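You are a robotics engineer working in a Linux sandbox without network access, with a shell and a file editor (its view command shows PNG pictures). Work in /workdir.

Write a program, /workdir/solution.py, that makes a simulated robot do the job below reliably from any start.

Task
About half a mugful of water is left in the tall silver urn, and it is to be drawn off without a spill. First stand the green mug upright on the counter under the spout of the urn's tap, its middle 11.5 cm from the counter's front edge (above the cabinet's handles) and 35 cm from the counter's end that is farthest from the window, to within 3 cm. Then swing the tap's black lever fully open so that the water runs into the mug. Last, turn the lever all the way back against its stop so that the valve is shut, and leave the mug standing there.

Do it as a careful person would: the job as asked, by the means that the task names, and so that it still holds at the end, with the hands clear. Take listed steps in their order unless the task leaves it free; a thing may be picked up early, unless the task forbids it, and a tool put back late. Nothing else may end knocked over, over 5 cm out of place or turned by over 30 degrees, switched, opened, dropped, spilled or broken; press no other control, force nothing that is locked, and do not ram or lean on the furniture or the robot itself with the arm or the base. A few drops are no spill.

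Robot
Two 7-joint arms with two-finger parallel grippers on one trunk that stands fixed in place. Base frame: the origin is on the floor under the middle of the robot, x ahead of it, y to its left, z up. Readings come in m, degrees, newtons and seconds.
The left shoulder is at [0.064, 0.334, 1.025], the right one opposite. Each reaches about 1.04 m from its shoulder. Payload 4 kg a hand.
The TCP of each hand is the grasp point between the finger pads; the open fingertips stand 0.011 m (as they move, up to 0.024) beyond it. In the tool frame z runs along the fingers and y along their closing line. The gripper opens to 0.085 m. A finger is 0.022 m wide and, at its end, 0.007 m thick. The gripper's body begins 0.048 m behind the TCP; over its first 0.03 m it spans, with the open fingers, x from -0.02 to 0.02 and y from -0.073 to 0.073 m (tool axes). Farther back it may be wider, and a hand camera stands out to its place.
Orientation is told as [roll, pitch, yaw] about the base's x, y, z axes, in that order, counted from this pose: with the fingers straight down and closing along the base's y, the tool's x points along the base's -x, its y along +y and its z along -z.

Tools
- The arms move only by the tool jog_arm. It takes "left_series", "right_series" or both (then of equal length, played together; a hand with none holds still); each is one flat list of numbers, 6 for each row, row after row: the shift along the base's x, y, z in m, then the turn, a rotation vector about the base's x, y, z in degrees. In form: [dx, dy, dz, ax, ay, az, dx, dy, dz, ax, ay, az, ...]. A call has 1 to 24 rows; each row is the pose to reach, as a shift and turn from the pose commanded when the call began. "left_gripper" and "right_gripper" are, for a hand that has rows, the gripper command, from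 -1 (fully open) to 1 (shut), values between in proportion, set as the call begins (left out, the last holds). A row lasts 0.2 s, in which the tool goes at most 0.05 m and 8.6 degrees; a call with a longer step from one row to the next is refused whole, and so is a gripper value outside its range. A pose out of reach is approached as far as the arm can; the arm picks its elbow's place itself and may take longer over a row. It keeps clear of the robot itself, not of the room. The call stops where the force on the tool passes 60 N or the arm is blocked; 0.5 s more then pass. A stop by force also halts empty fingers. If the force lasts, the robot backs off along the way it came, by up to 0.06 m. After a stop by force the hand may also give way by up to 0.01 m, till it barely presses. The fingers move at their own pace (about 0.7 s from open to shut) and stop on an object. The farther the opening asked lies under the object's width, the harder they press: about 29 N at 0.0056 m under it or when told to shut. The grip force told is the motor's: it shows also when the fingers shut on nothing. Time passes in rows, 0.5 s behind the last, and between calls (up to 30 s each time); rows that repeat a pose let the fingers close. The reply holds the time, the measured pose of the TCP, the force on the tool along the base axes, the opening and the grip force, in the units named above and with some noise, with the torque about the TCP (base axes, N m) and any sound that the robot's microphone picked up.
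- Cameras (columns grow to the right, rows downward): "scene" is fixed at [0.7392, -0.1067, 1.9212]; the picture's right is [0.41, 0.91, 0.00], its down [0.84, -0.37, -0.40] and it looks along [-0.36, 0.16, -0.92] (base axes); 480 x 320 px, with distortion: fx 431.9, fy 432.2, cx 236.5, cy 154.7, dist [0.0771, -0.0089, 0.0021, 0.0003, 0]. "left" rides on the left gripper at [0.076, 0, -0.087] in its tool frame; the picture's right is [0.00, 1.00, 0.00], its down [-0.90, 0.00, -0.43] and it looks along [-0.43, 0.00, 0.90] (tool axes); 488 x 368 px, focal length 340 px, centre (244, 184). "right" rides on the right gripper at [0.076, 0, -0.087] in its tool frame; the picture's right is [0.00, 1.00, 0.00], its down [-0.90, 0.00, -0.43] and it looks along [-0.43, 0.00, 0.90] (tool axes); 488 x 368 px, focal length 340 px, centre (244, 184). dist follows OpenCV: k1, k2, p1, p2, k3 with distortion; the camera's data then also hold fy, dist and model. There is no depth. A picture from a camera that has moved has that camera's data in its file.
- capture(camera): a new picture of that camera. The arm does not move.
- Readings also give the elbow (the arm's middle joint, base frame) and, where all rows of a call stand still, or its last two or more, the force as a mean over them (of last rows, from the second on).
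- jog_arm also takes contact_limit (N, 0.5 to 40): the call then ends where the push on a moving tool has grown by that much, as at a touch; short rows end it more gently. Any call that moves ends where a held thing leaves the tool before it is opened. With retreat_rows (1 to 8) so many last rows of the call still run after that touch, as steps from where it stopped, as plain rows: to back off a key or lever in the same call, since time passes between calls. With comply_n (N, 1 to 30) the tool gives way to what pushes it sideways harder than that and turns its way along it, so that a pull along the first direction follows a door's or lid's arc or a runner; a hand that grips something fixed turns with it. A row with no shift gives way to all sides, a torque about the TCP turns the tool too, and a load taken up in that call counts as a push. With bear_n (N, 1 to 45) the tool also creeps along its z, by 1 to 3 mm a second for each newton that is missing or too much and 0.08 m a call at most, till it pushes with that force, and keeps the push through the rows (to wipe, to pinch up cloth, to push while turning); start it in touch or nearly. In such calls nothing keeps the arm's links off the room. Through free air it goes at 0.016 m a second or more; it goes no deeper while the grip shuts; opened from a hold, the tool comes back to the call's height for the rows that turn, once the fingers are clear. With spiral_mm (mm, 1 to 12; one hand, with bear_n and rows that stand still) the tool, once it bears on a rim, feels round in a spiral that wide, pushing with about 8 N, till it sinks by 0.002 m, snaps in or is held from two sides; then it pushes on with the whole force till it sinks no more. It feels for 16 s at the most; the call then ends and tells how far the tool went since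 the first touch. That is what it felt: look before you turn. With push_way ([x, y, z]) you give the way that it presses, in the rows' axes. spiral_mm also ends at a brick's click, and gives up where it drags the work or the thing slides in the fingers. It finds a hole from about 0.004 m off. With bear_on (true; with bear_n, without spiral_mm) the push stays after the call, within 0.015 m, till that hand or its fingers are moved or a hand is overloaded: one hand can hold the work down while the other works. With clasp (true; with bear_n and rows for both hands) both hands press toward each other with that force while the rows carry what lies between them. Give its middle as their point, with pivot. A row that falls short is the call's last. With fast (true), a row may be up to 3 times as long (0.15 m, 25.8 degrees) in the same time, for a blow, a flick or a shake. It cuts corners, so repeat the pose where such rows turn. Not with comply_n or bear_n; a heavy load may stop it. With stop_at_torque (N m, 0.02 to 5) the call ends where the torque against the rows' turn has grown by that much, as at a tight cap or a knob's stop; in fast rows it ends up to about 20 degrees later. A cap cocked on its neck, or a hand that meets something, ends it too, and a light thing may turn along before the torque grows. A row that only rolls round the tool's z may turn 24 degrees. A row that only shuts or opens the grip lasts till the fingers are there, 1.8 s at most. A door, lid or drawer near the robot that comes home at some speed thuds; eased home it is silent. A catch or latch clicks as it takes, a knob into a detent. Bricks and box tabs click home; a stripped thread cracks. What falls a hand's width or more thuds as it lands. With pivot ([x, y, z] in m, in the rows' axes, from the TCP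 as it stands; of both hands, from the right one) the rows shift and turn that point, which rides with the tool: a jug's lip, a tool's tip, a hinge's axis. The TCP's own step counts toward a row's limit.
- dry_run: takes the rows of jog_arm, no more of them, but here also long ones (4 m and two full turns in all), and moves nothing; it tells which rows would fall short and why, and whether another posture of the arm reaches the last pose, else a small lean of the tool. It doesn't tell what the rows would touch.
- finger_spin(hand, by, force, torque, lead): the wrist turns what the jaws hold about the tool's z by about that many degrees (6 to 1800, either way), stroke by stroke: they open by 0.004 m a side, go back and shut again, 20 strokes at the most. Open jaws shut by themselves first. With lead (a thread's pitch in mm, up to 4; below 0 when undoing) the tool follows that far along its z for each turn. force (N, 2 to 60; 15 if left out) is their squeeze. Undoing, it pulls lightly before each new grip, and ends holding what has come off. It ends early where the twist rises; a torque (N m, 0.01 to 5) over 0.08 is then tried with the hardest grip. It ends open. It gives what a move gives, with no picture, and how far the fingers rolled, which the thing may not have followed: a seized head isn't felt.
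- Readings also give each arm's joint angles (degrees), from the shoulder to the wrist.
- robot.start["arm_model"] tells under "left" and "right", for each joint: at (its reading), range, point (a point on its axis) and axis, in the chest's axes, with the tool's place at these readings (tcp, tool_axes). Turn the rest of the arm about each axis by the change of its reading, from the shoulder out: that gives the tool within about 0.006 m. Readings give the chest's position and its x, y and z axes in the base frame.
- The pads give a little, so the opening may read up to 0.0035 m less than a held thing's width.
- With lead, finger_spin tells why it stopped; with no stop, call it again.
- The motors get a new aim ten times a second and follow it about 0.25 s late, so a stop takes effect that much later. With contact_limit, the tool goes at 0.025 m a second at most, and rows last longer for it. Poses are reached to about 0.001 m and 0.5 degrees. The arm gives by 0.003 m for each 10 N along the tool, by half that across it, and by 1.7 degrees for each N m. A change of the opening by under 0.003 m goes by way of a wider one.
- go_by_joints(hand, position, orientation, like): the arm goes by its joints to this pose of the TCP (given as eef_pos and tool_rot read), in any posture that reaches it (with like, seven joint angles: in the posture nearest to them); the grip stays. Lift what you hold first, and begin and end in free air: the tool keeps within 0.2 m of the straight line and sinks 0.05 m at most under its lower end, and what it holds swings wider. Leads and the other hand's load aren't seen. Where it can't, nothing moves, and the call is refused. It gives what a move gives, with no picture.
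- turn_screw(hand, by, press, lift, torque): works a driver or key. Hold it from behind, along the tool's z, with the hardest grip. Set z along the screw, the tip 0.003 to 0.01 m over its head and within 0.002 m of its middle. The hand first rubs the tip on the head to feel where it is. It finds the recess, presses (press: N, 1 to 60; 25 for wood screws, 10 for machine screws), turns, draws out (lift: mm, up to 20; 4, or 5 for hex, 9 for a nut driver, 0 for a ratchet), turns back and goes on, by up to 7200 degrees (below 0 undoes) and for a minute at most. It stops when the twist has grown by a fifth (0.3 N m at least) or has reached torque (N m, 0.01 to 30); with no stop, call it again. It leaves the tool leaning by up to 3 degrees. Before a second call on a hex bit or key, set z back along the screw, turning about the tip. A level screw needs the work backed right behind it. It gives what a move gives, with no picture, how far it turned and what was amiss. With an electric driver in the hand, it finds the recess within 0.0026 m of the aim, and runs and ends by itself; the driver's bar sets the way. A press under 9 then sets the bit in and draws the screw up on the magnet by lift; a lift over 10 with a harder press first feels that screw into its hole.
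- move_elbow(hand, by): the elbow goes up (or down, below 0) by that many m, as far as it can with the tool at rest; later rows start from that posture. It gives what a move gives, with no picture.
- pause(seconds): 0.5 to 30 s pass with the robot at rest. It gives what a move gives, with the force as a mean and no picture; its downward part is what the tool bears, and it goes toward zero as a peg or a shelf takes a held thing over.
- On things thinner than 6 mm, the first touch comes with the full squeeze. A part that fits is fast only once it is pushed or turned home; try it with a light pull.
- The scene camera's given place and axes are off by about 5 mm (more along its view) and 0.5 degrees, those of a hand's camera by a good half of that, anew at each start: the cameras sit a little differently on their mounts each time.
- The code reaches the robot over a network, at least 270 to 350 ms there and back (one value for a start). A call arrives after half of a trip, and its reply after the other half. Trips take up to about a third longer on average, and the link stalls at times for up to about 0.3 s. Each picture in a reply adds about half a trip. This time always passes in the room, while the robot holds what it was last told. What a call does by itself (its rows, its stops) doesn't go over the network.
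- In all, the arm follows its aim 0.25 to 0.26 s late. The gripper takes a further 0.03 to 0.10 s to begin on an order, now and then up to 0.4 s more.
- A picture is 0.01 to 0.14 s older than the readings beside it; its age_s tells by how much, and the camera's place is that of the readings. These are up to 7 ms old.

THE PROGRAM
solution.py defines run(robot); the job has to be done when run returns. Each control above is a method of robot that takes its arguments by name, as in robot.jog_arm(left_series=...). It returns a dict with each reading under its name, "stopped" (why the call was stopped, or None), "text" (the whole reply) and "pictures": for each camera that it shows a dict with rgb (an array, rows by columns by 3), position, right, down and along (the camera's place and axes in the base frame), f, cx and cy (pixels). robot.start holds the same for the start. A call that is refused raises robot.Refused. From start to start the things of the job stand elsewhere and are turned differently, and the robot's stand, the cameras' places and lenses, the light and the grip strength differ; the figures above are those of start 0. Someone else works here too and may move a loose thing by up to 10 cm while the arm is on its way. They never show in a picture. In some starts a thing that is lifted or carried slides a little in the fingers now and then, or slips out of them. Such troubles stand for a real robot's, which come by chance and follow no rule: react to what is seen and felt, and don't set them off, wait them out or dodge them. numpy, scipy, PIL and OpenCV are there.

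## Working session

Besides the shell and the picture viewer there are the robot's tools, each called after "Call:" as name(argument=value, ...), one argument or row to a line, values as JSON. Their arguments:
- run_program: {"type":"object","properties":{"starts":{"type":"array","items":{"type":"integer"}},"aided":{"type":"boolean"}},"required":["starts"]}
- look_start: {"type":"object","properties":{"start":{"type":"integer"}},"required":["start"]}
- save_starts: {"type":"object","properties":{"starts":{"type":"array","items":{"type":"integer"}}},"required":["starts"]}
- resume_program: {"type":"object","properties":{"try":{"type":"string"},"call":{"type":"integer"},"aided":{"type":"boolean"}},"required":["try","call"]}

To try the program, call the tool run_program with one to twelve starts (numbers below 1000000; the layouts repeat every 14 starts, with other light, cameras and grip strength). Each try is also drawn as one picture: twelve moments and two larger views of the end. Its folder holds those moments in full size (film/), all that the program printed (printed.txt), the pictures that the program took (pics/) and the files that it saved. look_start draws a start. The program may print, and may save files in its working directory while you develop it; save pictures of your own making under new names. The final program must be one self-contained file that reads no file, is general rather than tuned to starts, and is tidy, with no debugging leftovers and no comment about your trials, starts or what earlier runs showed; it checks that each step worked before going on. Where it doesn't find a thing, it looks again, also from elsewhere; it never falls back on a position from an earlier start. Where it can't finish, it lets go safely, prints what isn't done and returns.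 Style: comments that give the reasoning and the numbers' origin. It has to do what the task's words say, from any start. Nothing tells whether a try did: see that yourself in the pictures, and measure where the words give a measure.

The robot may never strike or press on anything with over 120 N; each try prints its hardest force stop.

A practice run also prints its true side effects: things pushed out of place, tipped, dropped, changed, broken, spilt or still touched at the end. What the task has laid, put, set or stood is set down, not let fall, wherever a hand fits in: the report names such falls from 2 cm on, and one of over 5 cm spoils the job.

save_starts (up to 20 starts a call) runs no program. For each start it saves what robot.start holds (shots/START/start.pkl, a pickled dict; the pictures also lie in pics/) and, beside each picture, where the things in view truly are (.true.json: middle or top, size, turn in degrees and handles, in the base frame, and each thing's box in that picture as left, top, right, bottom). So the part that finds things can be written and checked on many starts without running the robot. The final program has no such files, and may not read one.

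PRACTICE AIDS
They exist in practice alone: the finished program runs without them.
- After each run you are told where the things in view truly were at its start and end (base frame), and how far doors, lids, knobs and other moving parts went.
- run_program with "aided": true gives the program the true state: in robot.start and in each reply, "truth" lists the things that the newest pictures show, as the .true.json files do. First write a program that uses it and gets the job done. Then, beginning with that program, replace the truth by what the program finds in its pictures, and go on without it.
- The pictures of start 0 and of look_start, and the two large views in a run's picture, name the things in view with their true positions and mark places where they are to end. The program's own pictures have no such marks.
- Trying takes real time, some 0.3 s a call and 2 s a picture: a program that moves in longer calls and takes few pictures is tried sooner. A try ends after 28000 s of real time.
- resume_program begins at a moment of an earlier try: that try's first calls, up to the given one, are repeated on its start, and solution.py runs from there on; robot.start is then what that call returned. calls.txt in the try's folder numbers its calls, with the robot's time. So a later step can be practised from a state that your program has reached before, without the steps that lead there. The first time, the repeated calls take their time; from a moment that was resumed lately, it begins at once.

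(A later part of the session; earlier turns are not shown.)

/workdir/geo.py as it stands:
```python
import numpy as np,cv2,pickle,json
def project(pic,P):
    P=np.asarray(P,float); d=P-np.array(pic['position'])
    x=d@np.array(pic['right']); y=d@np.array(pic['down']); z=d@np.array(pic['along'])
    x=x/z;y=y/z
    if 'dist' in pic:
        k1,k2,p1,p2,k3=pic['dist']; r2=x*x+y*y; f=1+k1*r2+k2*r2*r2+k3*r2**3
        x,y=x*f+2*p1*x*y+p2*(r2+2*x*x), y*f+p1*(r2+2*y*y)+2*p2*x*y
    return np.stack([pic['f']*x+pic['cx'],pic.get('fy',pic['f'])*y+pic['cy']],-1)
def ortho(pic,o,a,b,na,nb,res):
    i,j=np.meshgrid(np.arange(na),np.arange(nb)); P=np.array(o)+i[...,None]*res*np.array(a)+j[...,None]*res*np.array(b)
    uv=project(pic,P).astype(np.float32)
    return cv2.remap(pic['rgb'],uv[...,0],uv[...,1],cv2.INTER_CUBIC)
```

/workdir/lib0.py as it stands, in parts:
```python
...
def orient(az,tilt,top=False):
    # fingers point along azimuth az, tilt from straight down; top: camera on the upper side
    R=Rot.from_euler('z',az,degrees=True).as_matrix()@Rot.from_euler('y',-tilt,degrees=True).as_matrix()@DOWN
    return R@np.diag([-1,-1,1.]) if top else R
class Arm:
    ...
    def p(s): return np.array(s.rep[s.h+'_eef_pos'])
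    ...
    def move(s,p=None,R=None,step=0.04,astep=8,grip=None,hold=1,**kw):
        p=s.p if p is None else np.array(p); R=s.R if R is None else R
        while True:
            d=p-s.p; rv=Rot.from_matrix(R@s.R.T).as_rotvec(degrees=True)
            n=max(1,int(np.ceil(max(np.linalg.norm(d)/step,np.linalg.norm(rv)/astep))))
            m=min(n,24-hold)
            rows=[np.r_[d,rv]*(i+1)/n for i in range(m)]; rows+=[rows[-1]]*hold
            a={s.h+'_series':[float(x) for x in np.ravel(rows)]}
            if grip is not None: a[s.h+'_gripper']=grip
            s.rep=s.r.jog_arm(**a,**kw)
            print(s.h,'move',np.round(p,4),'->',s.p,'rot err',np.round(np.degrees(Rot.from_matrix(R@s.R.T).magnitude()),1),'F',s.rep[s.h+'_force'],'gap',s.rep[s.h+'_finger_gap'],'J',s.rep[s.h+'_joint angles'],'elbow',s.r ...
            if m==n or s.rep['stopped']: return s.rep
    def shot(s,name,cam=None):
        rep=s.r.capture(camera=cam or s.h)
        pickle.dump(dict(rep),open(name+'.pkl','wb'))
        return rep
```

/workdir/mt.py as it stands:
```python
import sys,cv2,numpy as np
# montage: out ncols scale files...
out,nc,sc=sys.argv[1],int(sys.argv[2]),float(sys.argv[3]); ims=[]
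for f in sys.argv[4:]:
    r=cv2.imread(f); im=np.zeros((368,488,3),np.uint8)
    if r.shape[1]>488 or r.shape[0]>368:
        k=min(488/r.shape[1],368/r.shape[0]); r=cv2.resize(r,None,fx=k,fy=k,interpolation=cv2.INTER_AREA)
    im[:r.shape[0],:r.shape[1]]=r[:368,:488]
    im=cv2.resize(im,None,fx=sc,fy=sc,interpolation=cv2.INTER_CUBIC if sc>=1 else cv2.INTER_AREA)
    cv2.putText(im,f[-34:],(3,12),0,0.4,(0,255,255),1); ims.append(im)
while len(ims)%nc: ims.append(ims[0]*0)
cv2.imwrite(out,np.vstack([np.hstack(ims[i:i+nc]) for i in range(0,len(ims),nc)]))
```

Call:
run_program(
  starts=[0],
  aided=true,
)

```text
start 0: the program ran to its end; ended at 49 s after 25 calls; force stops 0; side effects: green mug is still touched; picture: runs/003_start0/film.png
truly, at the start (base frame, m): mug middle [0.487, 0.146, 0.972], turned -115.0 degrees; tea counter top [0.53, 0.035, 0.925], turned -135.0 degrees; urn tap lever middle [0.554, -0.225, 1.098], turned to 0.0 degrees (shut 0.0, open 60.0); mug middle [0.386, 0.005, 0.972], turned -75.0 degrees; urn heat dial middle [0.62, -0.19, 0.976], turned to 180.0 degrees (shut 180.0, open 0.0); urn middle [0.681, -0.284, 1.2], turned -115.0 degrees
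truly, at the end (base frame, m): mug middle [0.487, 0.147, 0.972], turned -114.0 degrees; tea counter top [0.53, 0.035, 0.925], turned -135.0 degrees; urn tap lever middle [0.554, -0.225, 1.098], turned to 0.0 degrees (shut 0.0, open 60.0); mug middle [0.386, 0.005, 0.972], turned -75.0 degrees; urn cord middle [0.811, 0.017, 0.945]; urn heat dial middle [0.62, -0.19, 0.976], turned to 180.0 degrees (shut 180.0, open 0.0)
truly, parts that move: urn tap lever turns from 0 (shut) to 60 (open) degrees: 0 at the start, 0 to 0 on the way, 0 at the end; urn heat dial turns from 180 (shut) to 0 (open) degrees: 180 at the start, 180 to 180 on the way, 180 at the end; wooden cabinet drawer slides from 0 (shut) to 475 (open) mm: 0 at the start, 0 to 0 on the way, 0 at the end
503 -0.15    1.2501] rot err 0.3 F [0.3, 0.0, 0.5] gap 0.0854 J [57.5, 7.0, 32.3, 62.0, -4.1, 112.3, -27.0] elbow [0.0957, -0.2889, 1.442] None []
left move [0.35 0.3  1.3 ] -> [0.3487 0.173  1.3405] rot err 41.4 F [-0.1, 0.3, -0.2] gap 0.0853 J [147.9, -48.3, 26.2, 63.7, 47.6, 117.4, 175.1] elbow [0.3267, 0.4924, 1.307] None []
right move [0.4099 0.1141 1.0738] -> [0.4114 0.1123 1.0739] rot err 0.4 F [0.1, -0.1, -0.1] gap 0.0854 J [100.2, 13.4, 40.4, 115.1, 72.2, 19.6, -97.2] elbow [0.0523, -0.2251, 1.431] None []
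right move [0.4535 0.0741 1.0738] -> [0.4527 0.075  1.072 ] rot err 0.7 F [-0.8, -0.1, -0.1] gap 0.0854 J [-18.1, 23.8, -65.9, 114.4, 155.4, -4.6, -126.8] elbow [0.2166, -0.3902, 1.411] None []
right move [0.3967 0.1632 1.0738] -> [0.3962 0.1636 1.0746] rot err 0.4 F [-0.3, 0.1, -0.1] gap 0.0854 J [82.6, 30.6, 3.6, 84.7, 58.8, 66.7, -105.7] elbow [0.0919, -0.1182, 1.3875] None []
right move [0.4099 0.1141 1.0738] -> [0.41   0.1139 1.0743] rot err 0.3 F [-0.3, 0.2, 0.4] gap 0.0854 J [71.4, 12.1, 4.5, 113.9, 80.2, 29.6, -103.0] elbow [0.0945, -0.2496, 1.4358] None []
right move [0.4454 0.1345 1.0452] -> [0.4463 0.1348 1.0452] rot err 0.4 F [-0.2, 0.3, 0.2] gap 0.0854 J [68.7, 18.6, 6.7, 111.0, 87.5, 24.5, -108.7] elbow [0.1128, -0.2071, 1.4234] None []
right move [0.495  0.1632 1.005 ] -> [0.4953 0.1644 1.0039] rot err 0.4 F [-0.7, 0.2, 0.0] gap 0.0854 J [66.4, 27.9, 9.8, 105.3, 98.4, 19.6, -119.8] elbow [0.1429, -0.1528, 1.3981] None []
right move [0.4953 0.1644 1.0039] -> [0.4955 0.164  1.0043] rot err 0.1 F [-0.3, 0.5, -0.8] gap 0.0792 J [66.4, 27.8, 9.8, 105.3, 98.4, 19.7, -119.8] elbow [0.1429, -0.1528, 1.3981] None []
clock: 47.9
left_eef_pos: [0.3488, 0.1724, 1.3409]
left_tool_rot: [-3.5, -36.0, -79.4]
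left_force: [-0.3, -0.2, -0.2]
left_mean force: [-0.03, 0.05, 0.38]
left_torque: [-0.02, -0.03, -0.01]
left_finger_gap: 0.0853
left_gripper_force: 0.1
left_joint angles: [148.0, -48.2, 26.2, 63.6, 47.7, 117.4, 175.2]
left_elbow: [0.3258, 0.4896, 1.3063]
right_eef_pos: [0.4955, 0.164, 1.0043]
right_tool_rot: [-0.4, 54.9, -150.5]
right_force: [-0.3, 0.5, -0.8]
right_mean force: [0.14, -0.3, 0.33]
right_torque: [0.0, 0.01, 0.03]
right_finger_gap: 0.0792
right_gripper_force: 28.4
right_joint angles: [66.4, 27.8, 9.8, 105.3, 98.4, 19.7, -119.8]
right_elbow: [0.1429, -0.1528, 1.3981]
right joints allow a turn about the tool's z of: [60.0, -360.0]
chest position: [-0.0001, 0.0, 1.0248]
chest axes: [[1.0, 0.0, 0.0], [0.0, 1.0, 0.0], [0.0, 0.0, 1.0]]
```

```bash
cd /workdir; head -9 runs/003_start0/printed.txt | cut -c1-220; python3 mt.py v/a.png 4 1 $(ls runs/003_start0/pics/*.png | tail -n +4) runs/003_start0/film/11*
```

```text
left move [0.35 0.25 1.25] -> [0.3496 0.2492 1.2515] rot err 0.1 F [-0.7, -0.6, -0.3] gap 0.0853 J [21.7, 0.9, 6.6, 67.6, -0.2, 111.5, 164.8] elbow [0.07, 0.3325, 1.4464] None []
right move [ 0.35 -0.15  1.25] -> [ 0.3497 -0.1503  1.2501] rot err 0.3 F [-1.0, -0.2, 0.5] gap 0.0854 J [50.3, 6.7, 23.0, 61.9, -2.6, 112.1, 71.8] elbow [0.0969, -0.2936, 1.442] None []
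right move [ 0.3497 -0.1503  1.2501] -> [ 0.3498 -0.1501  1.25  ] rot err 0.3 F [0.9, 0.6, -1.0] gap 0.0854 J [57.8, 6.5, 32.4, 62.5, -4.0, 111.7, -7.3] elbow [0.0924, -0.2909, 1.4455] None []
right move [ 0.3498 -0.1501  1.25  ] -> [ 0.349  -0.1494  1.2499] rot err 0.2 F [0.0, 0.5, -0.1] gap 0.0854 J [58.8, 6.9, 33.4, 62.2, -4.0, 112.2, -27.2] elbow [0.0905, -0.2873, 1.4435] None []
left move [0.35 0.12 1.36] -> [0.3517 0.1201 1.3589] rot err 0.2 F [-0.6, 0.1, 0.2] gap 0.0853 J [156.2, -55.7, 18.4, 69.8, 55.4, 108.9, 175.1] elbow [0.3777, 0.4655, 1.2623] None []
right move [ 0.349  -0.1494  1.2499] -> [ 0.3504 -0.1502  1.25  ] rot err 0.5 F [-0.1, 1.0, -0.3] gap 0.0854 J [63.1, 7.3, 39.3, 62.2, -4.8, 112.4, -115.5] elbow [0.0921, -0.282, 1.441] None []
right move [ 0.3504 -0.1502  1.25  ] -> [ 0.3503 -0.15    1.2501] rot err 0.3 F [0.3, 0.0, 0.5] gap 0.0854 J [57.5, 7.0, 32.3, 62.0, -4.1, 112.3, -27.0] elbow [0.0957, -0.2889, 1.442] None []
left move [0.35 0.3  1.3 ] -> [0.3487 0.173  1.3405] rot err 41.4 F [-0.1, 0.3, -0.2] gap 0.0853 J [147.9, -48.3, 26.2, 63.7, 47.6, 117.4, 175.1] elbow [0.3267, 0.4924, 1.307] None []
right move [0.4099 0.1141 1.0738] -> [0.4114 0.1123 1.0739] rot err 0.4 F [0.1, -0.1, -0.1] gap 0.0854 J [100.2, 13.4, 40.4, 115.1, 72.2, 19.6, -97.2] elbow [0.0523, -0.2251, 1.431] None []
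```

View /workdir/v/a.png

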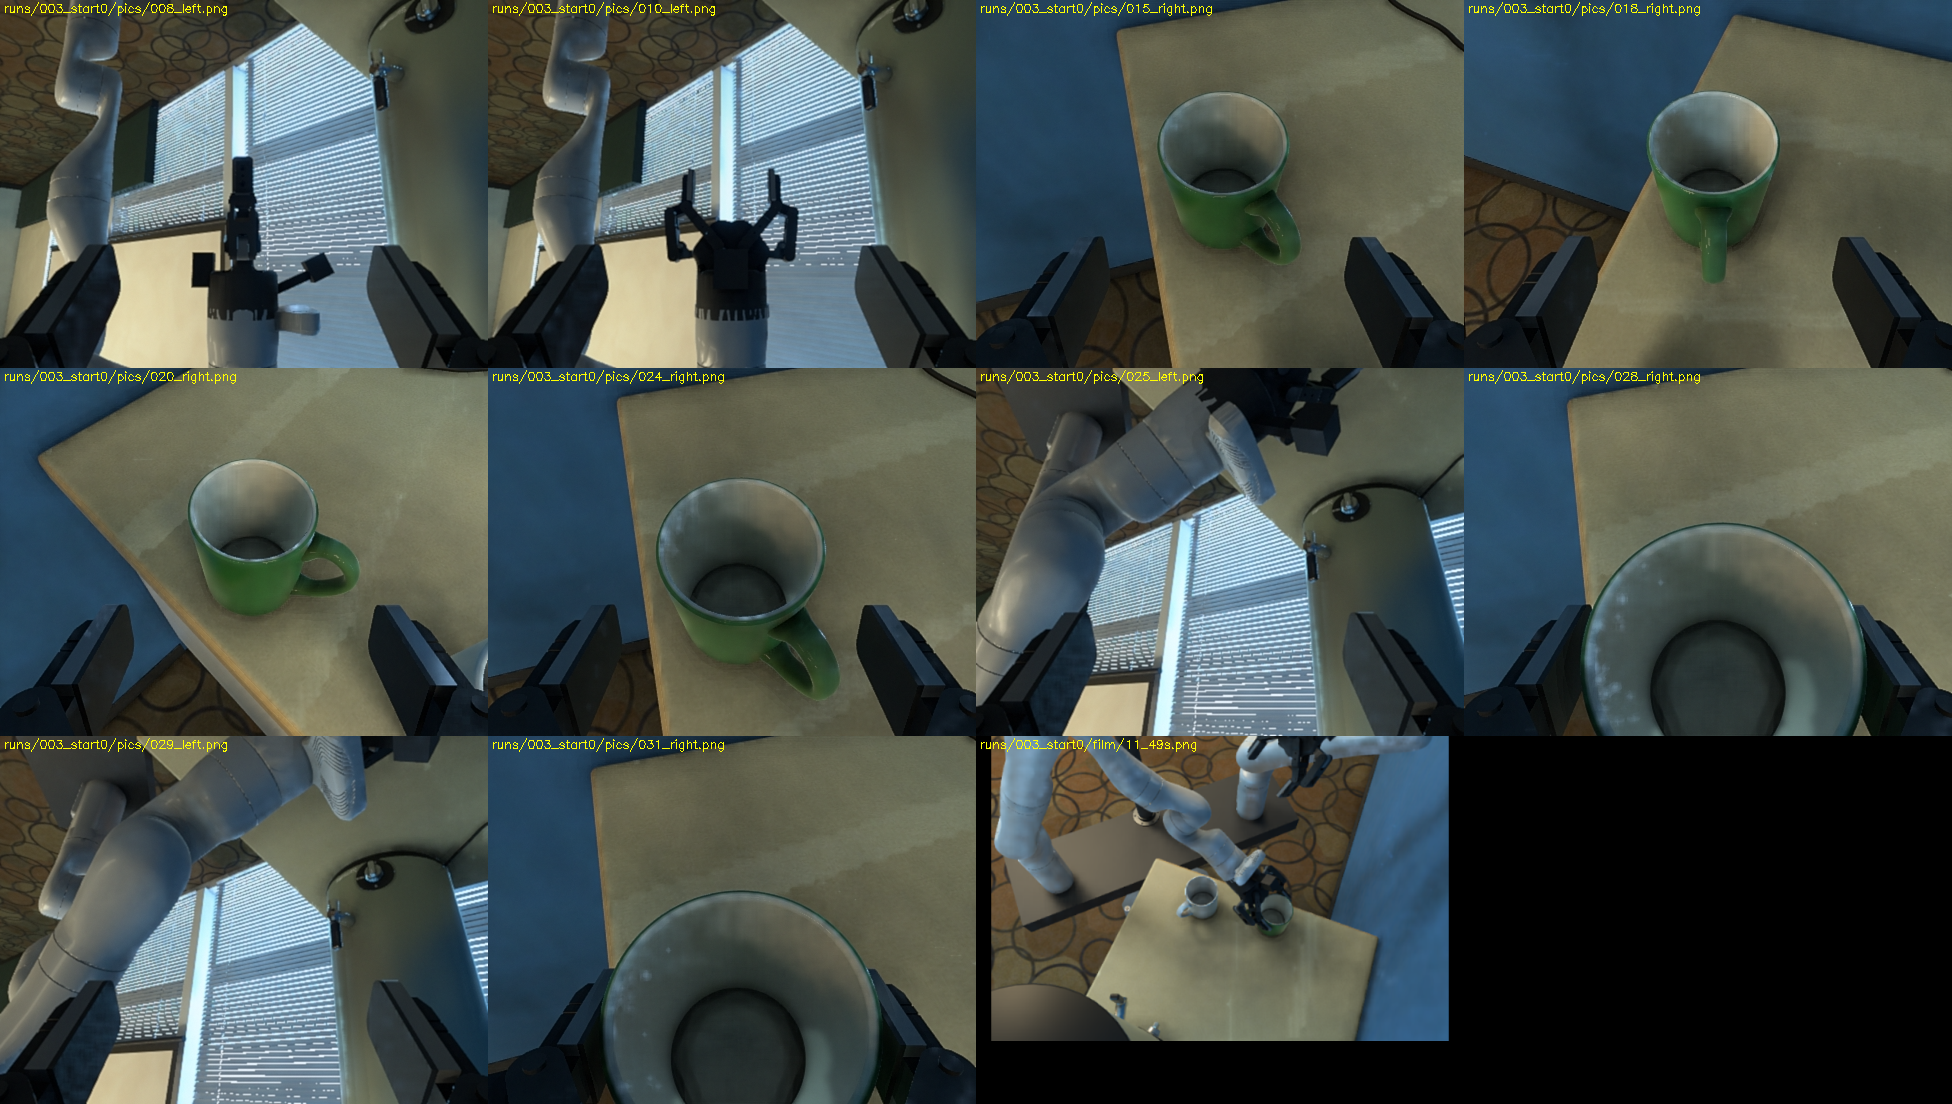

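```bash
cd /workdir; cat > t.py <<'E'
from geo import *
from lib0 import tool_R
ims=[]
for n,k,pos,rot in (('a',0,[0.349,-0.1494,1.2499],0),('b',1,[0.3504,-0.1502,1.25],0)):
    rep=pickle.load(open(f'runs/003_start0/{n}.pkl','rb'));pic=rep['pictures']['left']
    a=np.array([1.,0,0]); 
    im=ortho(pic,np.array(pos)-0.12*a+[0,0,0.22],a,[0,0,-1],480,520,0.0005).copy()
    im=(255*(im/255.)**0.6).astype(np.uint8)
    for k in range(0,520,40): cv2.line(im,(0,k),(480,k),(120,120,0)); cv2.putText(im,'%d'%(220-k/2),(2,k+12),0,.35,(255,0,0))
    for k in range(0,480,40): cv2.line(im,(k,0),(k,640),(120,120,0)); cv2.putText(im,'%d'%(-120+k/2),(k+2,510),0,.35,(255,0,0))
    ims.append(im)
rep=pickle.load(open(f'runs/003_start0/m0.pkl','rb'));pic=rep['pictures']['right']
ax=np.array([.495,.1632,0.925]); a=np.array([np.cos(np.radians(-115)),np.sin(np.radians(-115)),0])
im=ortho(pic,ax-0.03*a+[0,0,0.11],a,[0,0,-1],480,520,0.00025).copy()
for k in range(0,520,40): cv2.line(im,(0,k),(480,k),(120,120,0)); cv2.putText(im,'%d'%(110-k/4),(2,k+12),0,.35,(255,0,0))
for k in range(0,480,40): cv2.line(im,(k,0),(k,640),(120,120,0)); cv2.putText(im,'%d'%(-30+k/4),(k+2,510),0,.35,(255,0,0))
ims.append(im)
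cv2.imwrite('v/a.png',np.hstack(ims)[:,:,::-1])
E
python3 t.py
```

```text
(no output)
```

View /workdir/v/a.png

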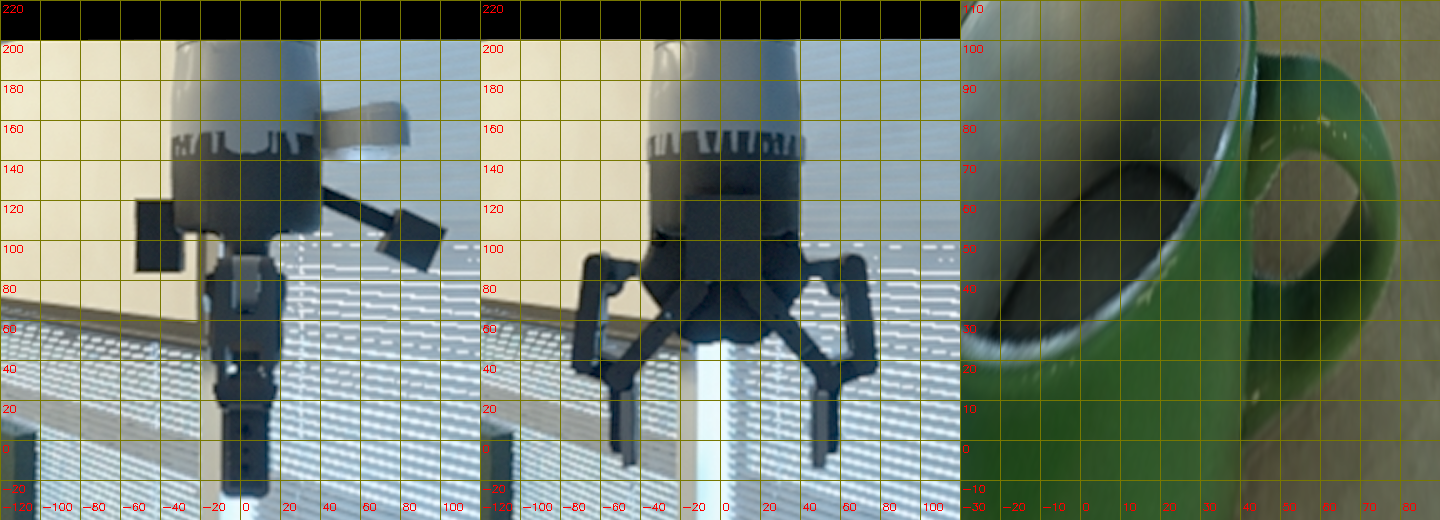

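```bash
cd /workdir; cat lib0.py > solution.py; cat >> solution.py <<'E'
def U(a): return np.array([np.cos(np.radians(a)),np.sin(np.radians(a)),0])
def run(robot):
    TT={t['name']:t for t in robot.start['truth']}
    piv=np.array(TT['urn tap lever']['pivot'])
    T=[t for t in robot.start['truth'] if t['name']=='mug']; g=max(T,key=lambda t:t['centre'][1])
    ax=np.array(g['centre'])-0.019*U(g['yaw']); ax[2]=1.007
    r=Arm(robot,'right'); l=Arm(robot,'left')
    l.move([0.35,0.33,1.3],orient(90,0))
    r.move([0.35,-0.15,1.25],orient(-90,0)); r.move(None,orient(0,0,True))
    R=orient(40,52,True); r.move(ax-0.12*R[:,2],R); r.move(ax-0.05*R[:,2],R)
    r.move(ax,R,contact_limit=5)
    r.move(grip=1,hold=5)
    r.move(ax+[0,0,0.012],R,step=0.004,hold=3); r.shot('a')
    out=U(155); goal=piv+0.015*out; goal[2]=1.007
    R2=orient(-35,52,True)
    r.move(goal+0.07*out+[0,0,0.012],R2,step=0.02,astep=5,hold=3); r.shot('b')
    r.move(goal+0.07*out+[0,0,-0.006],R2,step=0.002,contact_limit=4); z=r.p[2]
    r.move(r.p+[0,0,0.0025],R2,hold=3); 
    R3=orient(-115,62,True); l.move(piv+[0,0,-0.02]-R3@np.array([-.431,0,.902])*0.3-R3@np.array([.076,0,-.087]),R3); l.shot('c')
    r.move([goal[0],goal[1],r.p[2]],R2,step=0.01,contact_limit=4); l.shot('d'); r.shot('e')
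    r.move(r.p-[0,0,0.006],R2,step=0.002,contact_limit=3)
    r.move(grip=-1,hold=4)
    r.move(r.p-0.08*R2[:,2],R2,step=0.02); r.shot('f')
    R=orient(-25,42,True); p=piv+[0,0,0.038]
    r.move(p-0.06*R[:,2],R,grip=0); r.shot('g')
    r.move(p,R,contact_limit=5); r.shot('h'); l.shot('i')
    r.move(grip=1,hold=4); print(r.rep['right_gripper_force'])
    def ang(rep): return [t['now'] for t in rep['truth'] if t['name']=='urn tap lever']
    for a in (10,20,30,40,50,55,60,64,68):
        q=piv+0.038*(np.cos(np.radians(a))*np.array([0,0,1])+np.sin(np.radians(a))*out)
        r.move(q,orient(-25,42+a*2/3,True),step=0.004,astep=3,hold=3)
        rep=l.shot('j'); print(a,ang(rep),r.rep['clock'],r.rep['right_mean force'],r.rep['right_torque'],[k for k in r.rep if 'sound' in k or 'hear' in k])
    print(r.rep['text'])
    r.shot('k')
    for i in range(6):
        rep=robot.pause(seconds=3); print(rep['text'].split('right_elbow')[1]); l.shot('l')
    r.shot('k2')
    for a in (50,30,10,0,-4,-8):
        q=piv+0.038*(np.cos(np.radians(a))*np.array([0,0,1])+np.sin(np.radians(a))*out)
        r.move(q,orient(-25,42+max(a,0)*2/3,True),step=0.004,astep=3,hold=3)
        rep=l.shot('j'); print(a,ang(rep),r.rep['clock'],r.rep['right_mean force'],r.rep['right_torque'])
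    r.move(grip=0,hold=4); r.move(r.p-0.08*r.R[:,2]); r.shot('z'); l.shot('y')
E
```

```text
(no output)
```

Call:
run_program(
  starts=[0],
  aided=true,
)

```text
start 0: the program ran to its end; ended at 126 s after 76 calls; force stops 0; side effects: spilled 119 ml or g; something was spilt; picture: runs/004_start0/film.png
truly, at the start (base frame, m): mug middle [0.487, 0.146, 0.972], turned -115.0 degrees; tea counter top [0.53, 0.035, 0.925], turned -135.0 degrees; urn tap lever middle [0.554, -0.225, 1.098], turned to 0.0 degrees (shut 0.0, open 60.0); mug middle [0.386, 0.005, 0.972], turned -75.0 degrees; urn heat dial middle [0.62, -0.19, 0.976], turned to 180.0 degrees (shut 180.0, open 0.0); urn middle [0.681, -0.284, 1.2], turned -115.0 degrees
truly, at the end (base frame, m): mug middle [0.497, -0.205, 0.972], turned 172.0 degrees; urn tap lever middle [0.554, -0.224, 1.098], turned to 0.0 degrees (shut 0.0, open 60.0); urn heat dial middle [0.621, -0.19, 0.976], turned to 180.0 degrees (shut 180.0, open 0.0); urn middle [0.681, -0.284, 1.2], turned -115.0 degrees; mug middle [0.386, 0.005, 0.972], turned -75.0 degrees; urn cord middle [0.812, 0.017, 0.945]; urn lid middle [0.704, -0.295, 1.492], turned -115.0 degrees
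truly, parts that move: urn tap lever turns from 0 (shut) to 60 (open) degrees: 0 at the start, 0 to 60 on the way, 0 at the end; urn heat dial turns from 180 (shut) to 0 (open) degrees: 180 at the start, 180 to 180 on the way, 180 at the end; wooden cabinet drawer slides from 0 (shut) to 475 (open) mm: 0 at the start, 0 to 0 on the way, 0 at the end
1, 0.0, 1.0248]
chest axes: [[1.0, 0.0, 0.0], [0.0, 1.0, 0.0], [0.0, 0.0, 1.0]]
: [0.0364, -0.0485, 1.339]
chest position: [-0.0001, 0.0, 1.0248]
chest axes: [[1.0, 0.0, 0.0], [0.0, 1.0, 0.0], [0.0, 0.0, 1.0]]
: [0.0356, -0.0523, 1.3399]
chest position: [-0.0001, 0.0, 1.0248]
chest axes: [[1.0, 0.0, 0.0], [0.0, 1.0, 0.0], [0.0, 0.0, 1.0]]
: [0.0356, -0.0523, 1.3399]
chest position: [-0.0001, 0.0, 1.0248]
chest axes: [[1.0, 0.0, 0.0], [0.0, 1.0, 0.0], [0.0, 0.0, 1.0]]
: [0.0356, -0.0523, 1.3399]
chest position: [-0.0001, 0.0, 1.0248]
chest axes: [[1.0, 0.0, 0.0], [0.0, 1.0, 0.0], [0.0, 0.0, 1.0]]
right move [ 0.5276 -0.2127  1.0974] -> [ 0.5225 -0.2102  1.0899] rot err 0.7 F [-4.5, -0.4, 3.9] gap 0.0181 J [98.9, 27.3, 63.4, 127.7, 86.5, 42.8, -141.2] elbow [0.0384, -0.1331, 1.3949] None []
50 [53.6] 106.9 [-3.38, -0.79, 3.82] [0.05, -0.16, -0.24]
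right move [ 0.5368 -0.217   1.1059] -> [ 0.5336 -0.2124  1.1022] rot err 1.5 F [-9.7, 3.1, -6.2] gap 0.0181 J [94.6, 14.0, 60.2, 117.9, 66.8, 43.5, -110.1] elbow [0.061, -0.2223, 1.4309] None []
30 [26.1] 110.0 [-9.47, 4.06, -5.8] [0.23, 0.36, -0.23]
right move [ 0.548  -0.2222  1.1104] -> [ 0.5459 -0.2217  1.1118] rot err 0.4 F [-14.7, 5.6, -3.2] gap 0.0181 J [83.6, 10.0, 54.9, 107.4, 45.5, 45.9, -82.9] elbow [0.0748, -0.2526, 1.4373] None []
10 [-0.0] 113.0 [-14.64, 4.56, -1.99] [0.22, 0.09, -0.27]
right move [ 0.554 -0.225  1.111] -> [ 0.5524 -0.2223  1.1115] rot err 0.6 F [-18.9, 7.1, 1.7] gap 0.0181 J [74.5, 10.8, 51.1, 100.6, 30.6, 48.6, -66.2] elbow [0.0905, -0.2555, 1.438] None []
0 [-0.0] 115.6 [-19.57, 7.18, 0.63] [0.27, 0.37, -0.15]
right move [ 0.5564 -0.2261  1.1109] -> [ 0.5556 -0.224   1.1116] rot err 0.6 F [-19.6, 9.6, 2.5] gap 0.0181 J [74.3, 10.8, 51.3, 100.9, 31.1, 47.7, -66.3] elbow [0.0891, -0.251, 1.4356] None []
-4 [-0.0] 117.8 [-19.99, 9.54, 2.34] [0.22, 0.39, -0.07]
right move [ 0.5588 -0.2272  1.1106] -> [ 0.56   -0.2281  1.1102] rot err 0.1 F [-17.3, 8.8, 0.2] gap 0.0178 J [73.1, 11.5, 51.3, 100.6, 30.4, 47.2, -65.7] elbow [0.0941, -0.2478, 1.4356] None []
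-8 [-0.0] 120.2 [-16.95, 8.56, 0.8] [0.1, 0.3, 0.0]
right move [ 0.56   -0.2281  1.1102] -> [ 0.5586 -0.226   1.1062] rot err 0.5 F [0.5, -0.4, 0.5] gap 0.0428 J [73.1, 11.7, 50.9, 100.8, 30.2, 47.3, -65.8] elbow [0.0961, -0.2464, 1.4361] None []
right move [ 0.5104 -0.2034  1.1659] -> [ 0.5197 -0.2139  1.1722] rot err 1.6 F [0.0, 0.0, 0.5] gap 0.0428 J [82.4, 3.9, 48.9, 95.9, 38.2, 62.7, -72.0] elbow [0.0732, -0.2965, 1.4429] None []
```

```bash
cd /workdir; head -42 runs/004_start0/printed.txt | sed 's/elbow.*\] //' | cut -c1-200; ls runs/004_start0/pics/*.png | wc -l;  python3 mt.py v/a.png 4 1 $(ls runs/004_start0/pics/*.png | tail -n +4 | head -12)
```

```text
left move [0.35 0.33 1.3 ] -> [0.3563 0.2549 1.2829] rot err 22.5 F [-0.2, -0.7, -0.7] gap 0.0853 J [13.1, 3.6, -0.8, 58.5, -0.2, 117.6, 98.6] None []
right move [ 0.35 -0.15  1.25] -> [ 0.3499 -0.1498  1.2503] rot err 0.2 F [0.4, 0.0, 0.4] gap 0.0854 J [50.3, 6.4, 23.0, 62.1, -2.8, 111.8, 61.4] None []
right move [ 0.3499 -0.1498  1.2503] -> [ 0.3506 -0.1494  1.2497] rot err 0.3 F [-0.1, -0.2, -0.3] gap 0.0854 J [59.0, 6.9, 34.2, 62.3, -4.5, 112.0, -26.5] None []
right move [0.4226 0.1024 1.0809] -> [0.4206 0.1025 1.0828] rot err 0.1 F [0.6, -0.2, 0.0] gap 0.0854 J [87.1, 8.6, 33.9, 114.8, 45.6, 10.7, -57.4] None []
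right move [0.4648 0.1379 1.0378] -> [0.4661 0.1368 1.0372] rot err 0.1 F [0.0, 0.5, 0.0] gap 0.0854 J [77.7, 19.7, 30.2, 110.7, 41.9, 1.5, -55.2] None []
right move [0.495  0.1632 1.007 ] -> [0.4949 0.1643 1.0077] rot err 0.1 F [-0.5, 0.1, 0.0] gap 0.0854 J [73.4, 27.0, 28.0, 106.1, 40.7, -2.0, -55.3] None []
right move [0.4949 0.1643 1.0077] -> [0.4952 0.1639 1.0076] rot err 0.2 F [0.3, 0.2, 0.5] gap 0.0774 J [73.9, 27.1, 28.6, 106.2, 40.6, -2.3, -55.3] None []
right move [0.495  0.1632 1.019 ] -> [0.4947 0.1626 1.0181] rot err 0.2 F [-0.5, 0.3, -3.4] gap 0.0774 J [72.4, 25.6, 26.2, 105.6, 41.0, -0.2, -54.8] None []
right move [ 0.477  -0.1891  1.019 ] -> [ 0.4783 -0.1883  1.0193] rot err 0.1 F [0.6, 0.1, -1.1] gap 0.0781 J [105.0, 36.3, 79.5, 117.2, 21.3, 35.6, -85.4] None []
right move [ 0.477  -0.1891  1.001 ] -> [ 0.4783 -0.1879  1.019 ] rot err 0.2 F [-0.8, 0.5, 0.3] gap 0.0781 J [105.0, 36.3, 79.5, 117.2, 21.2, 35.5, -85.4] stopped in row 3 (right hand): the force on 
right move [ 0.4783 -0.1879  1.0215] -> [ 0.4774 -0.1885  1.022 ] rot err 0.2 F [0.6, 0.4, 0.4] gap 0.078 J [105.4, 36.1, 79.8, 117.1, 21.5, 36.1, -85.2] None []
left move [ 0.6119 -0.1008  1.1863] -> [ 0.5807 -0.0602  1.1961] rot err 7.4 F [0.1, 0.2, -0.7] gap 0.0853 J [14.2, 61.1, -11.2, 1.5, -49.8, 113.2, 71.9] None []
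right move [ 0.5404 -0.2187  1.022 ] -> [ 0.5109 -0.2051  1.0219] rot err 0.4 F [0.6, -0.6, 2.6] gap 0.078 J [97.9, 36.0, 77.3, 115.4, 21.7, 32.7, -82.3] stopped in row 5 (right hand): the force on th
right move [ 0.5109 -0.2051  1.0159] -> [ 0.5109 -0.2054  1.0219] rot err 0.2 F [0.7, -0.2, 0.7] gap 0.078 J [98.0, 35.8, 77.4, 115.5, 21.7, 32.6, -82.3] stopped in row 2 (right hand): the force on th
right move [ 0.5109 -0.2054  1.0219] -> [ 0.5109 -0.2052  1.0219] rot err 0.4 F [0.1, -0.9, 0.7] gap 0.0852 J [98.1, 35.7, 77.6, 115.7, 21.7, 32.3, -82.5] None []
right move [ 0.4593 -0.169   1.0712] -> [ 0.4598 -0.1682  1.0708] rot err 0.6 F [-0.1, 0.6, -0.1] gap 0.0852 J [113.4, 32.6, 84.6, 111.7, 22.5, 46.3, -83.7] None []
right move [ 0.5176 -0.208   1.1556] -> [ 0.5167 -0.2093  1.1581] rot err 0.3 F [0.2, -0.5, -0.2] gap 0.0421 J [107.7, 10.6, 83.9, 97.5, 25.4, 56.1, -61.3] None []
right move [ 0.554 -0.225  1.111] -> [ 0.5546 -0.2238  1.1095] rot err 0.4 F [-0.3, -0.9, 0.6] gap 0.0421 J [89.7, 17.2, 74.5, 101.5, 17.9, 43.9, -55.4] None []
right move [ 0.5546 -0.2238  1.1095] -> [ 0.5537 -0.2252  1.1094] rot err 0.1 F [-1.7, -2.6, 1.1] gap 0.0181 J [89.8, 17.0, 74.7, 101.6, 18.0, 43.9, -55.5] None []
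29.1
right move [ 0.548  -0.2222  1.1104] -> [ 0.55   -0.2233  1.1096] rot err 0.1 F [2.0, -3.1, -1.9] gap 0.0181 J [98.9, 19.9, 82.7, 107.6, 24.4, 36.9, -63.5] None []
10 [6.5] 55.1 [2.33, -3.18, -2.41] [0.19, -0.27, 0.1] []
right move [ 0.5422 -0.2195  1.1087] -> [ 0.5423 -0.2197  1.1089] rot err 0.3 F [4.7, -1.5, -0.1] gap 0.0181 J [105.4, 26.5, 89.8, 113.2, 27.7, 29.7, -70.1] None []
20 [28.2] 57.6 [4.47, -1.78, -0.03] [-0.07, -0.09, -0.12] []
right move [ 0.5368 -0.217   1.1059] -> [ 0.5366 -0.2171  1.1067] rot err 0.1 F [3.8, -1.3, 0.1] gap 0.0181 J [107.9, 34.5, 94.3, 118.3, 28.6, 22.1, -75.3] None []
30 [43.7] 60.1 [3.69, -2.11, 0.31] [-0.01, -0.2, 0.0] []
right move [ 0.5319 -0.2147  1.1021] -> [ 0.5317 -0.2147  1.1036] rot err 0.3 F [3.7, -4.5, 2.2] gap 0.0181 J [108.1, 34.8, 87.8, 123.3, 61.6, 23.1, -112.2] None []
40 [56.6] 63.9 [3.43, -3.94, 1.83] [-0.15, -0.1, -0.15] []
right move [ 0.5276 -0.2127  1.0974] -> [ 0.5291 -0.2133  1.1007] rot err 0.5 F [4.9, -3.2, 10.6] gap 0.0181 J [105.7, 36.4, 80.1, 127.3, 83.6, 29.1, -138.3] None []
50 [60.0] 67.1 [4.29, -3.87, 10.23] [-0.11, -0.23, -0.09] []
right move [ 0.5258 -0.2118  1.0948] -> [ 0.528  -0.2131  1.0989] rot err 0.8 F [8.0, -4.6, 17.9] gap 0.0181 J [103.1, 36.7, 74.2, 128.9, 90.1, 35.0, -148.4] None []
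55 [60.0] 69.9 [8.82, -5.09, 17.59] [-0.19, -0.46, -0.04] []
right move [ 0.5242 -0.2111  1.092 ] -> [ 0.525  -0.2117  1.0947] rot err 0.9 F [10.7, -5.6, 24.4] gap 0.0181 J [100.5, 38.2, 68.8, 130.9, 95.5, 40.2, -156.8] None []
60 [60.0] 72.3 [10.88, -4.67, 24.43] [-0.25, -0.57, 0.06] []
right move [ 0.523  -0.2106  1.0897] -> [ 0.5219 -0.2099  1.087 ] rot err 0.7 F [8.4, -4.6, 17.2] gap 0.0181 J [98.4, 38.6, 64.2, 131.6, 96.1, 43.7, -159.8] None []
64 [60.0] 74.7 [8.5, -4.52, 17.72] [-0.11, -0.43, 0.01] []
right move [ 0.5221 -0.2101  1.0872] -> [ 0.5213 -0.2095  1.0855] rot err 0.5 F [8.1, -4.2, 16.3] gap 0.0181 J [96.7, 40.9, 61.6, 132.6, 98.4, 46.8, -165.0] None []
68 [60.0] 77.1 [7.2, -4.36, 16.09] [0.0, -0.37, 0.04] []
clock: 77.1
left_eef_pos: [0.5804, -0.0604, 1.1966]
left_tool_rot: [-0.1, 54.6, 65.3]
left_force: [-0.2, 0.9, -0.9]
37
```

View /workdir/v/a.png

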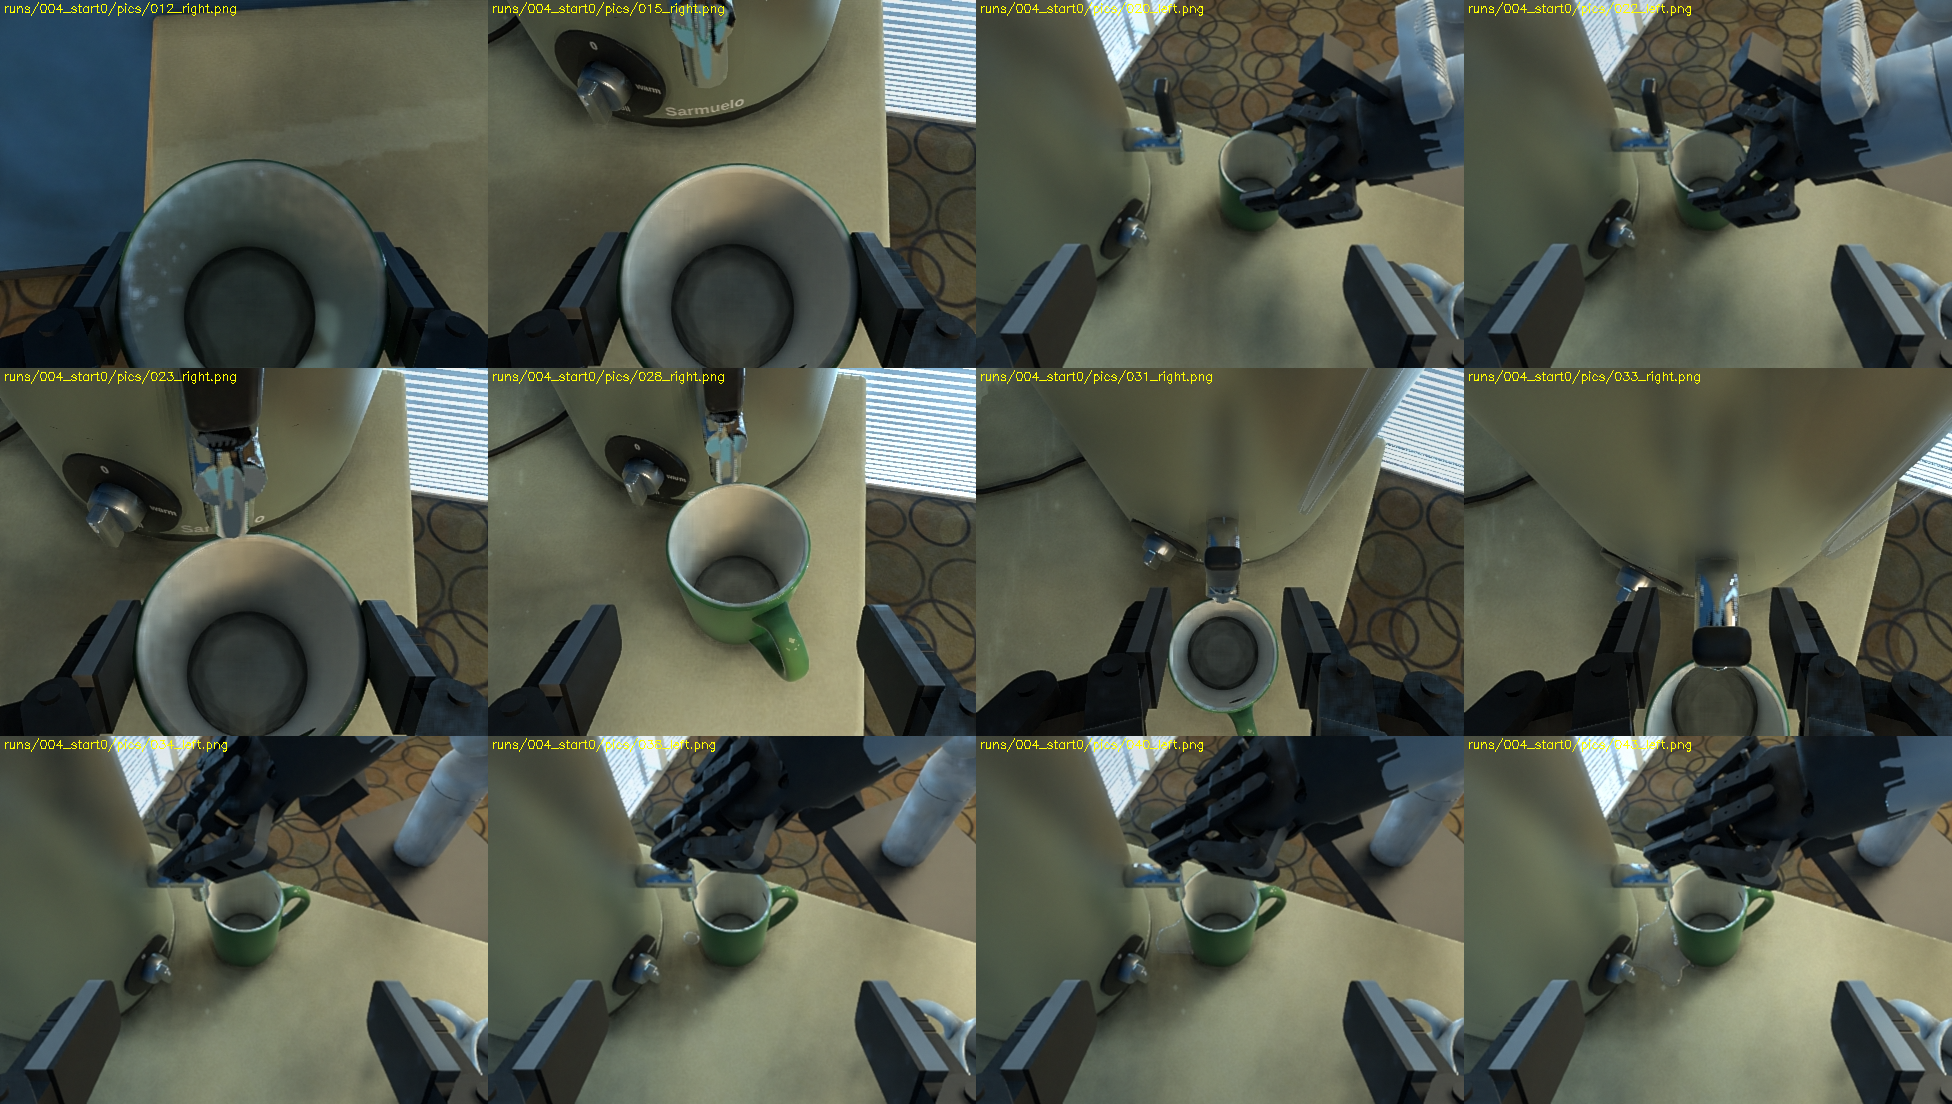

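```bash
cd /workdir; grep stopped runs/004_start0/printed.txt | sed 's/.*stopped in/stopped in/' | cut -c1-400; cat > t.py <<'E'
from geo import *
from lib0 import tool_R
from scipy.optimize import least_squares
from scipy.ndimage import map_coordinates, gaussian_filter
from scipy.spatial.transform import Rotation as Rot
def fit(pic,c0,R=0.0385):
    im=pic['rgb'].astype(float)+3; g=gaussian_filter(np.log(im[...,1])-0.5*np.log(im[...,0]*im[...,2])-0.5*np.log(im.mean(2)),0.7)
    c=np.array(c0,float); th=np.linspace(0,2*np.pi,120,endpoint=False)
    def ring(c,r): return project(pic,c+r*np.c_[np.cos(th),np.sin(th),0*th])
    best=None
    def sc(c):
        s=0
        for r,w in ((R,1),(R-0.002,-1)):
            uv=ring(c,r); s=s+w*map_coordinates(g,[uv[:,1],uv[:,0]],order=1,cval=0)*(uv[:,1]<360)
        return np.clip(s,-.3,.3).sum()
    for span,st in ((0.014,0.002),(0.002,0.0004)):
        gr=np.arange(-span,span+1e-9,st)
        c=max((c+[a,b,d] for a in gr for b in gr for d in gr),key=sc)
    return c,ring(c,R)
ims=[]
for run,n in (('003','r'),('004','a'),('004','b'),('004','e'),('004','f')):
    rep=pickle.load(open(f'runs/{run}_start0/{n}.pkl','rb'));pic=rep['pictures']['right']
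    m=[t for t in rep['truth'] if t['name']=='mug'][0]; y=np.radians(m['yaw']); ax=np.array(m['centre'])-0.019*np.array([np.cos(y),np.sin(y),0]); ax[2]=m['foot_top_z'][1]
    c,uv=fit(pic,ax); print(n,m['centre'],m['tilt'],m['foot_top_z'],m['yaw'],ax.round(4),c.round(4))
    im=pic['rgb'].copy()
    for p in uv: cv2.circle(im,tuple(np.round(p).astype(int)),1,(255,0,0))
    ims.append(im)
for n in 'cd':
    rep=pickle.load(open(f'runs/004_start0/{n}.pkl','rb')); print([t for t in rep['truth'] if t['name']=='mug'][0])
pic=pickle.load(open(f'runs/004_start0/d.pkl','rb'))['pictures']['left']
ims.append(cv2.resize(pic['rgb'][110:202,160:282],None,fx=4,fy=4,interpolation=cv2.INTER_CUBIC))
cv2.imwrite('v/a.png',np.vstack([np.hstack(ims[:3]),np.hstack(ims[3:])])[:,:,::-1])
E
python3 t.py;  python3 mt.py v/b.png 4 1 $(ls runs/004_start0/pics/*.png | tail -n +16 | sed -n '1p;3p;6p;7p;8p;10p;14p;22p')
```

```text
stopped in row 3 (right hand): the force on the tool changed by as much as was asked; the commanded pose now lies on the row's line, as far along as the tool got []
stopped in row 5 (right hand): the force on the tool changed by as much as was asked; the commanded pose now lies on the row's line, as far along as the tool got []
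stopped in row 2 (right hand): the force on the tool changed by as much as was asked; the commanded pose now lies on the row's line, as far along as the tool got []
r [0.487, 0.147, 0.972] 0 [0.925, 1.02] -114.0 [0.4947 0.1644 1.02  ] [0.4967 0.1616 1.02  ]
a [0.486, 0.145, 0.983] 0 [0.936, 1.031] -114.0 [0.4937 0.1624 1.031 ] [0.4965 0.16   1.0306]
b [0.463, -0.187, 0.973] 2 [0.924, 1.023] 173.0 [ 0.4819 -0.1893  1.023 ] [ 0.4807 -0.1929  1.0214]
e [0.497, -0.205, 0.973] 0 [0.925, 1.021] 172.0 [ 0.5158 -0.2076  1.021 ] [ 0.5142 -0.2104  1.0206]
f [0.497, -0.205, 0.972] 0 [0.925, 1.02] 172.0 [ 0.5158 -0.2076  1.02  ] [ 0.5142 -0.21    1.022 ]
{'name': 'mug', 'centre': [0.463, -0.189, 0.973], 'size': [0.116, 0.078, 0.095], 'yaw': 172.0, 'tilt': 0, 'foot_top_z': [0.925, 1.021], 'handles': [[0.41, -0.181, 0.98]]}
{'name': 'mug', 'centre': [0.497, -0.205, 0.973], 'size': [0.116, 0.078, 0.095], 'yaw': 172.0, 'tilt': 0, 'foot_top_z': [0.925, 1.021], 'handles': [[0.444, -0.198, 0.98]]}
```

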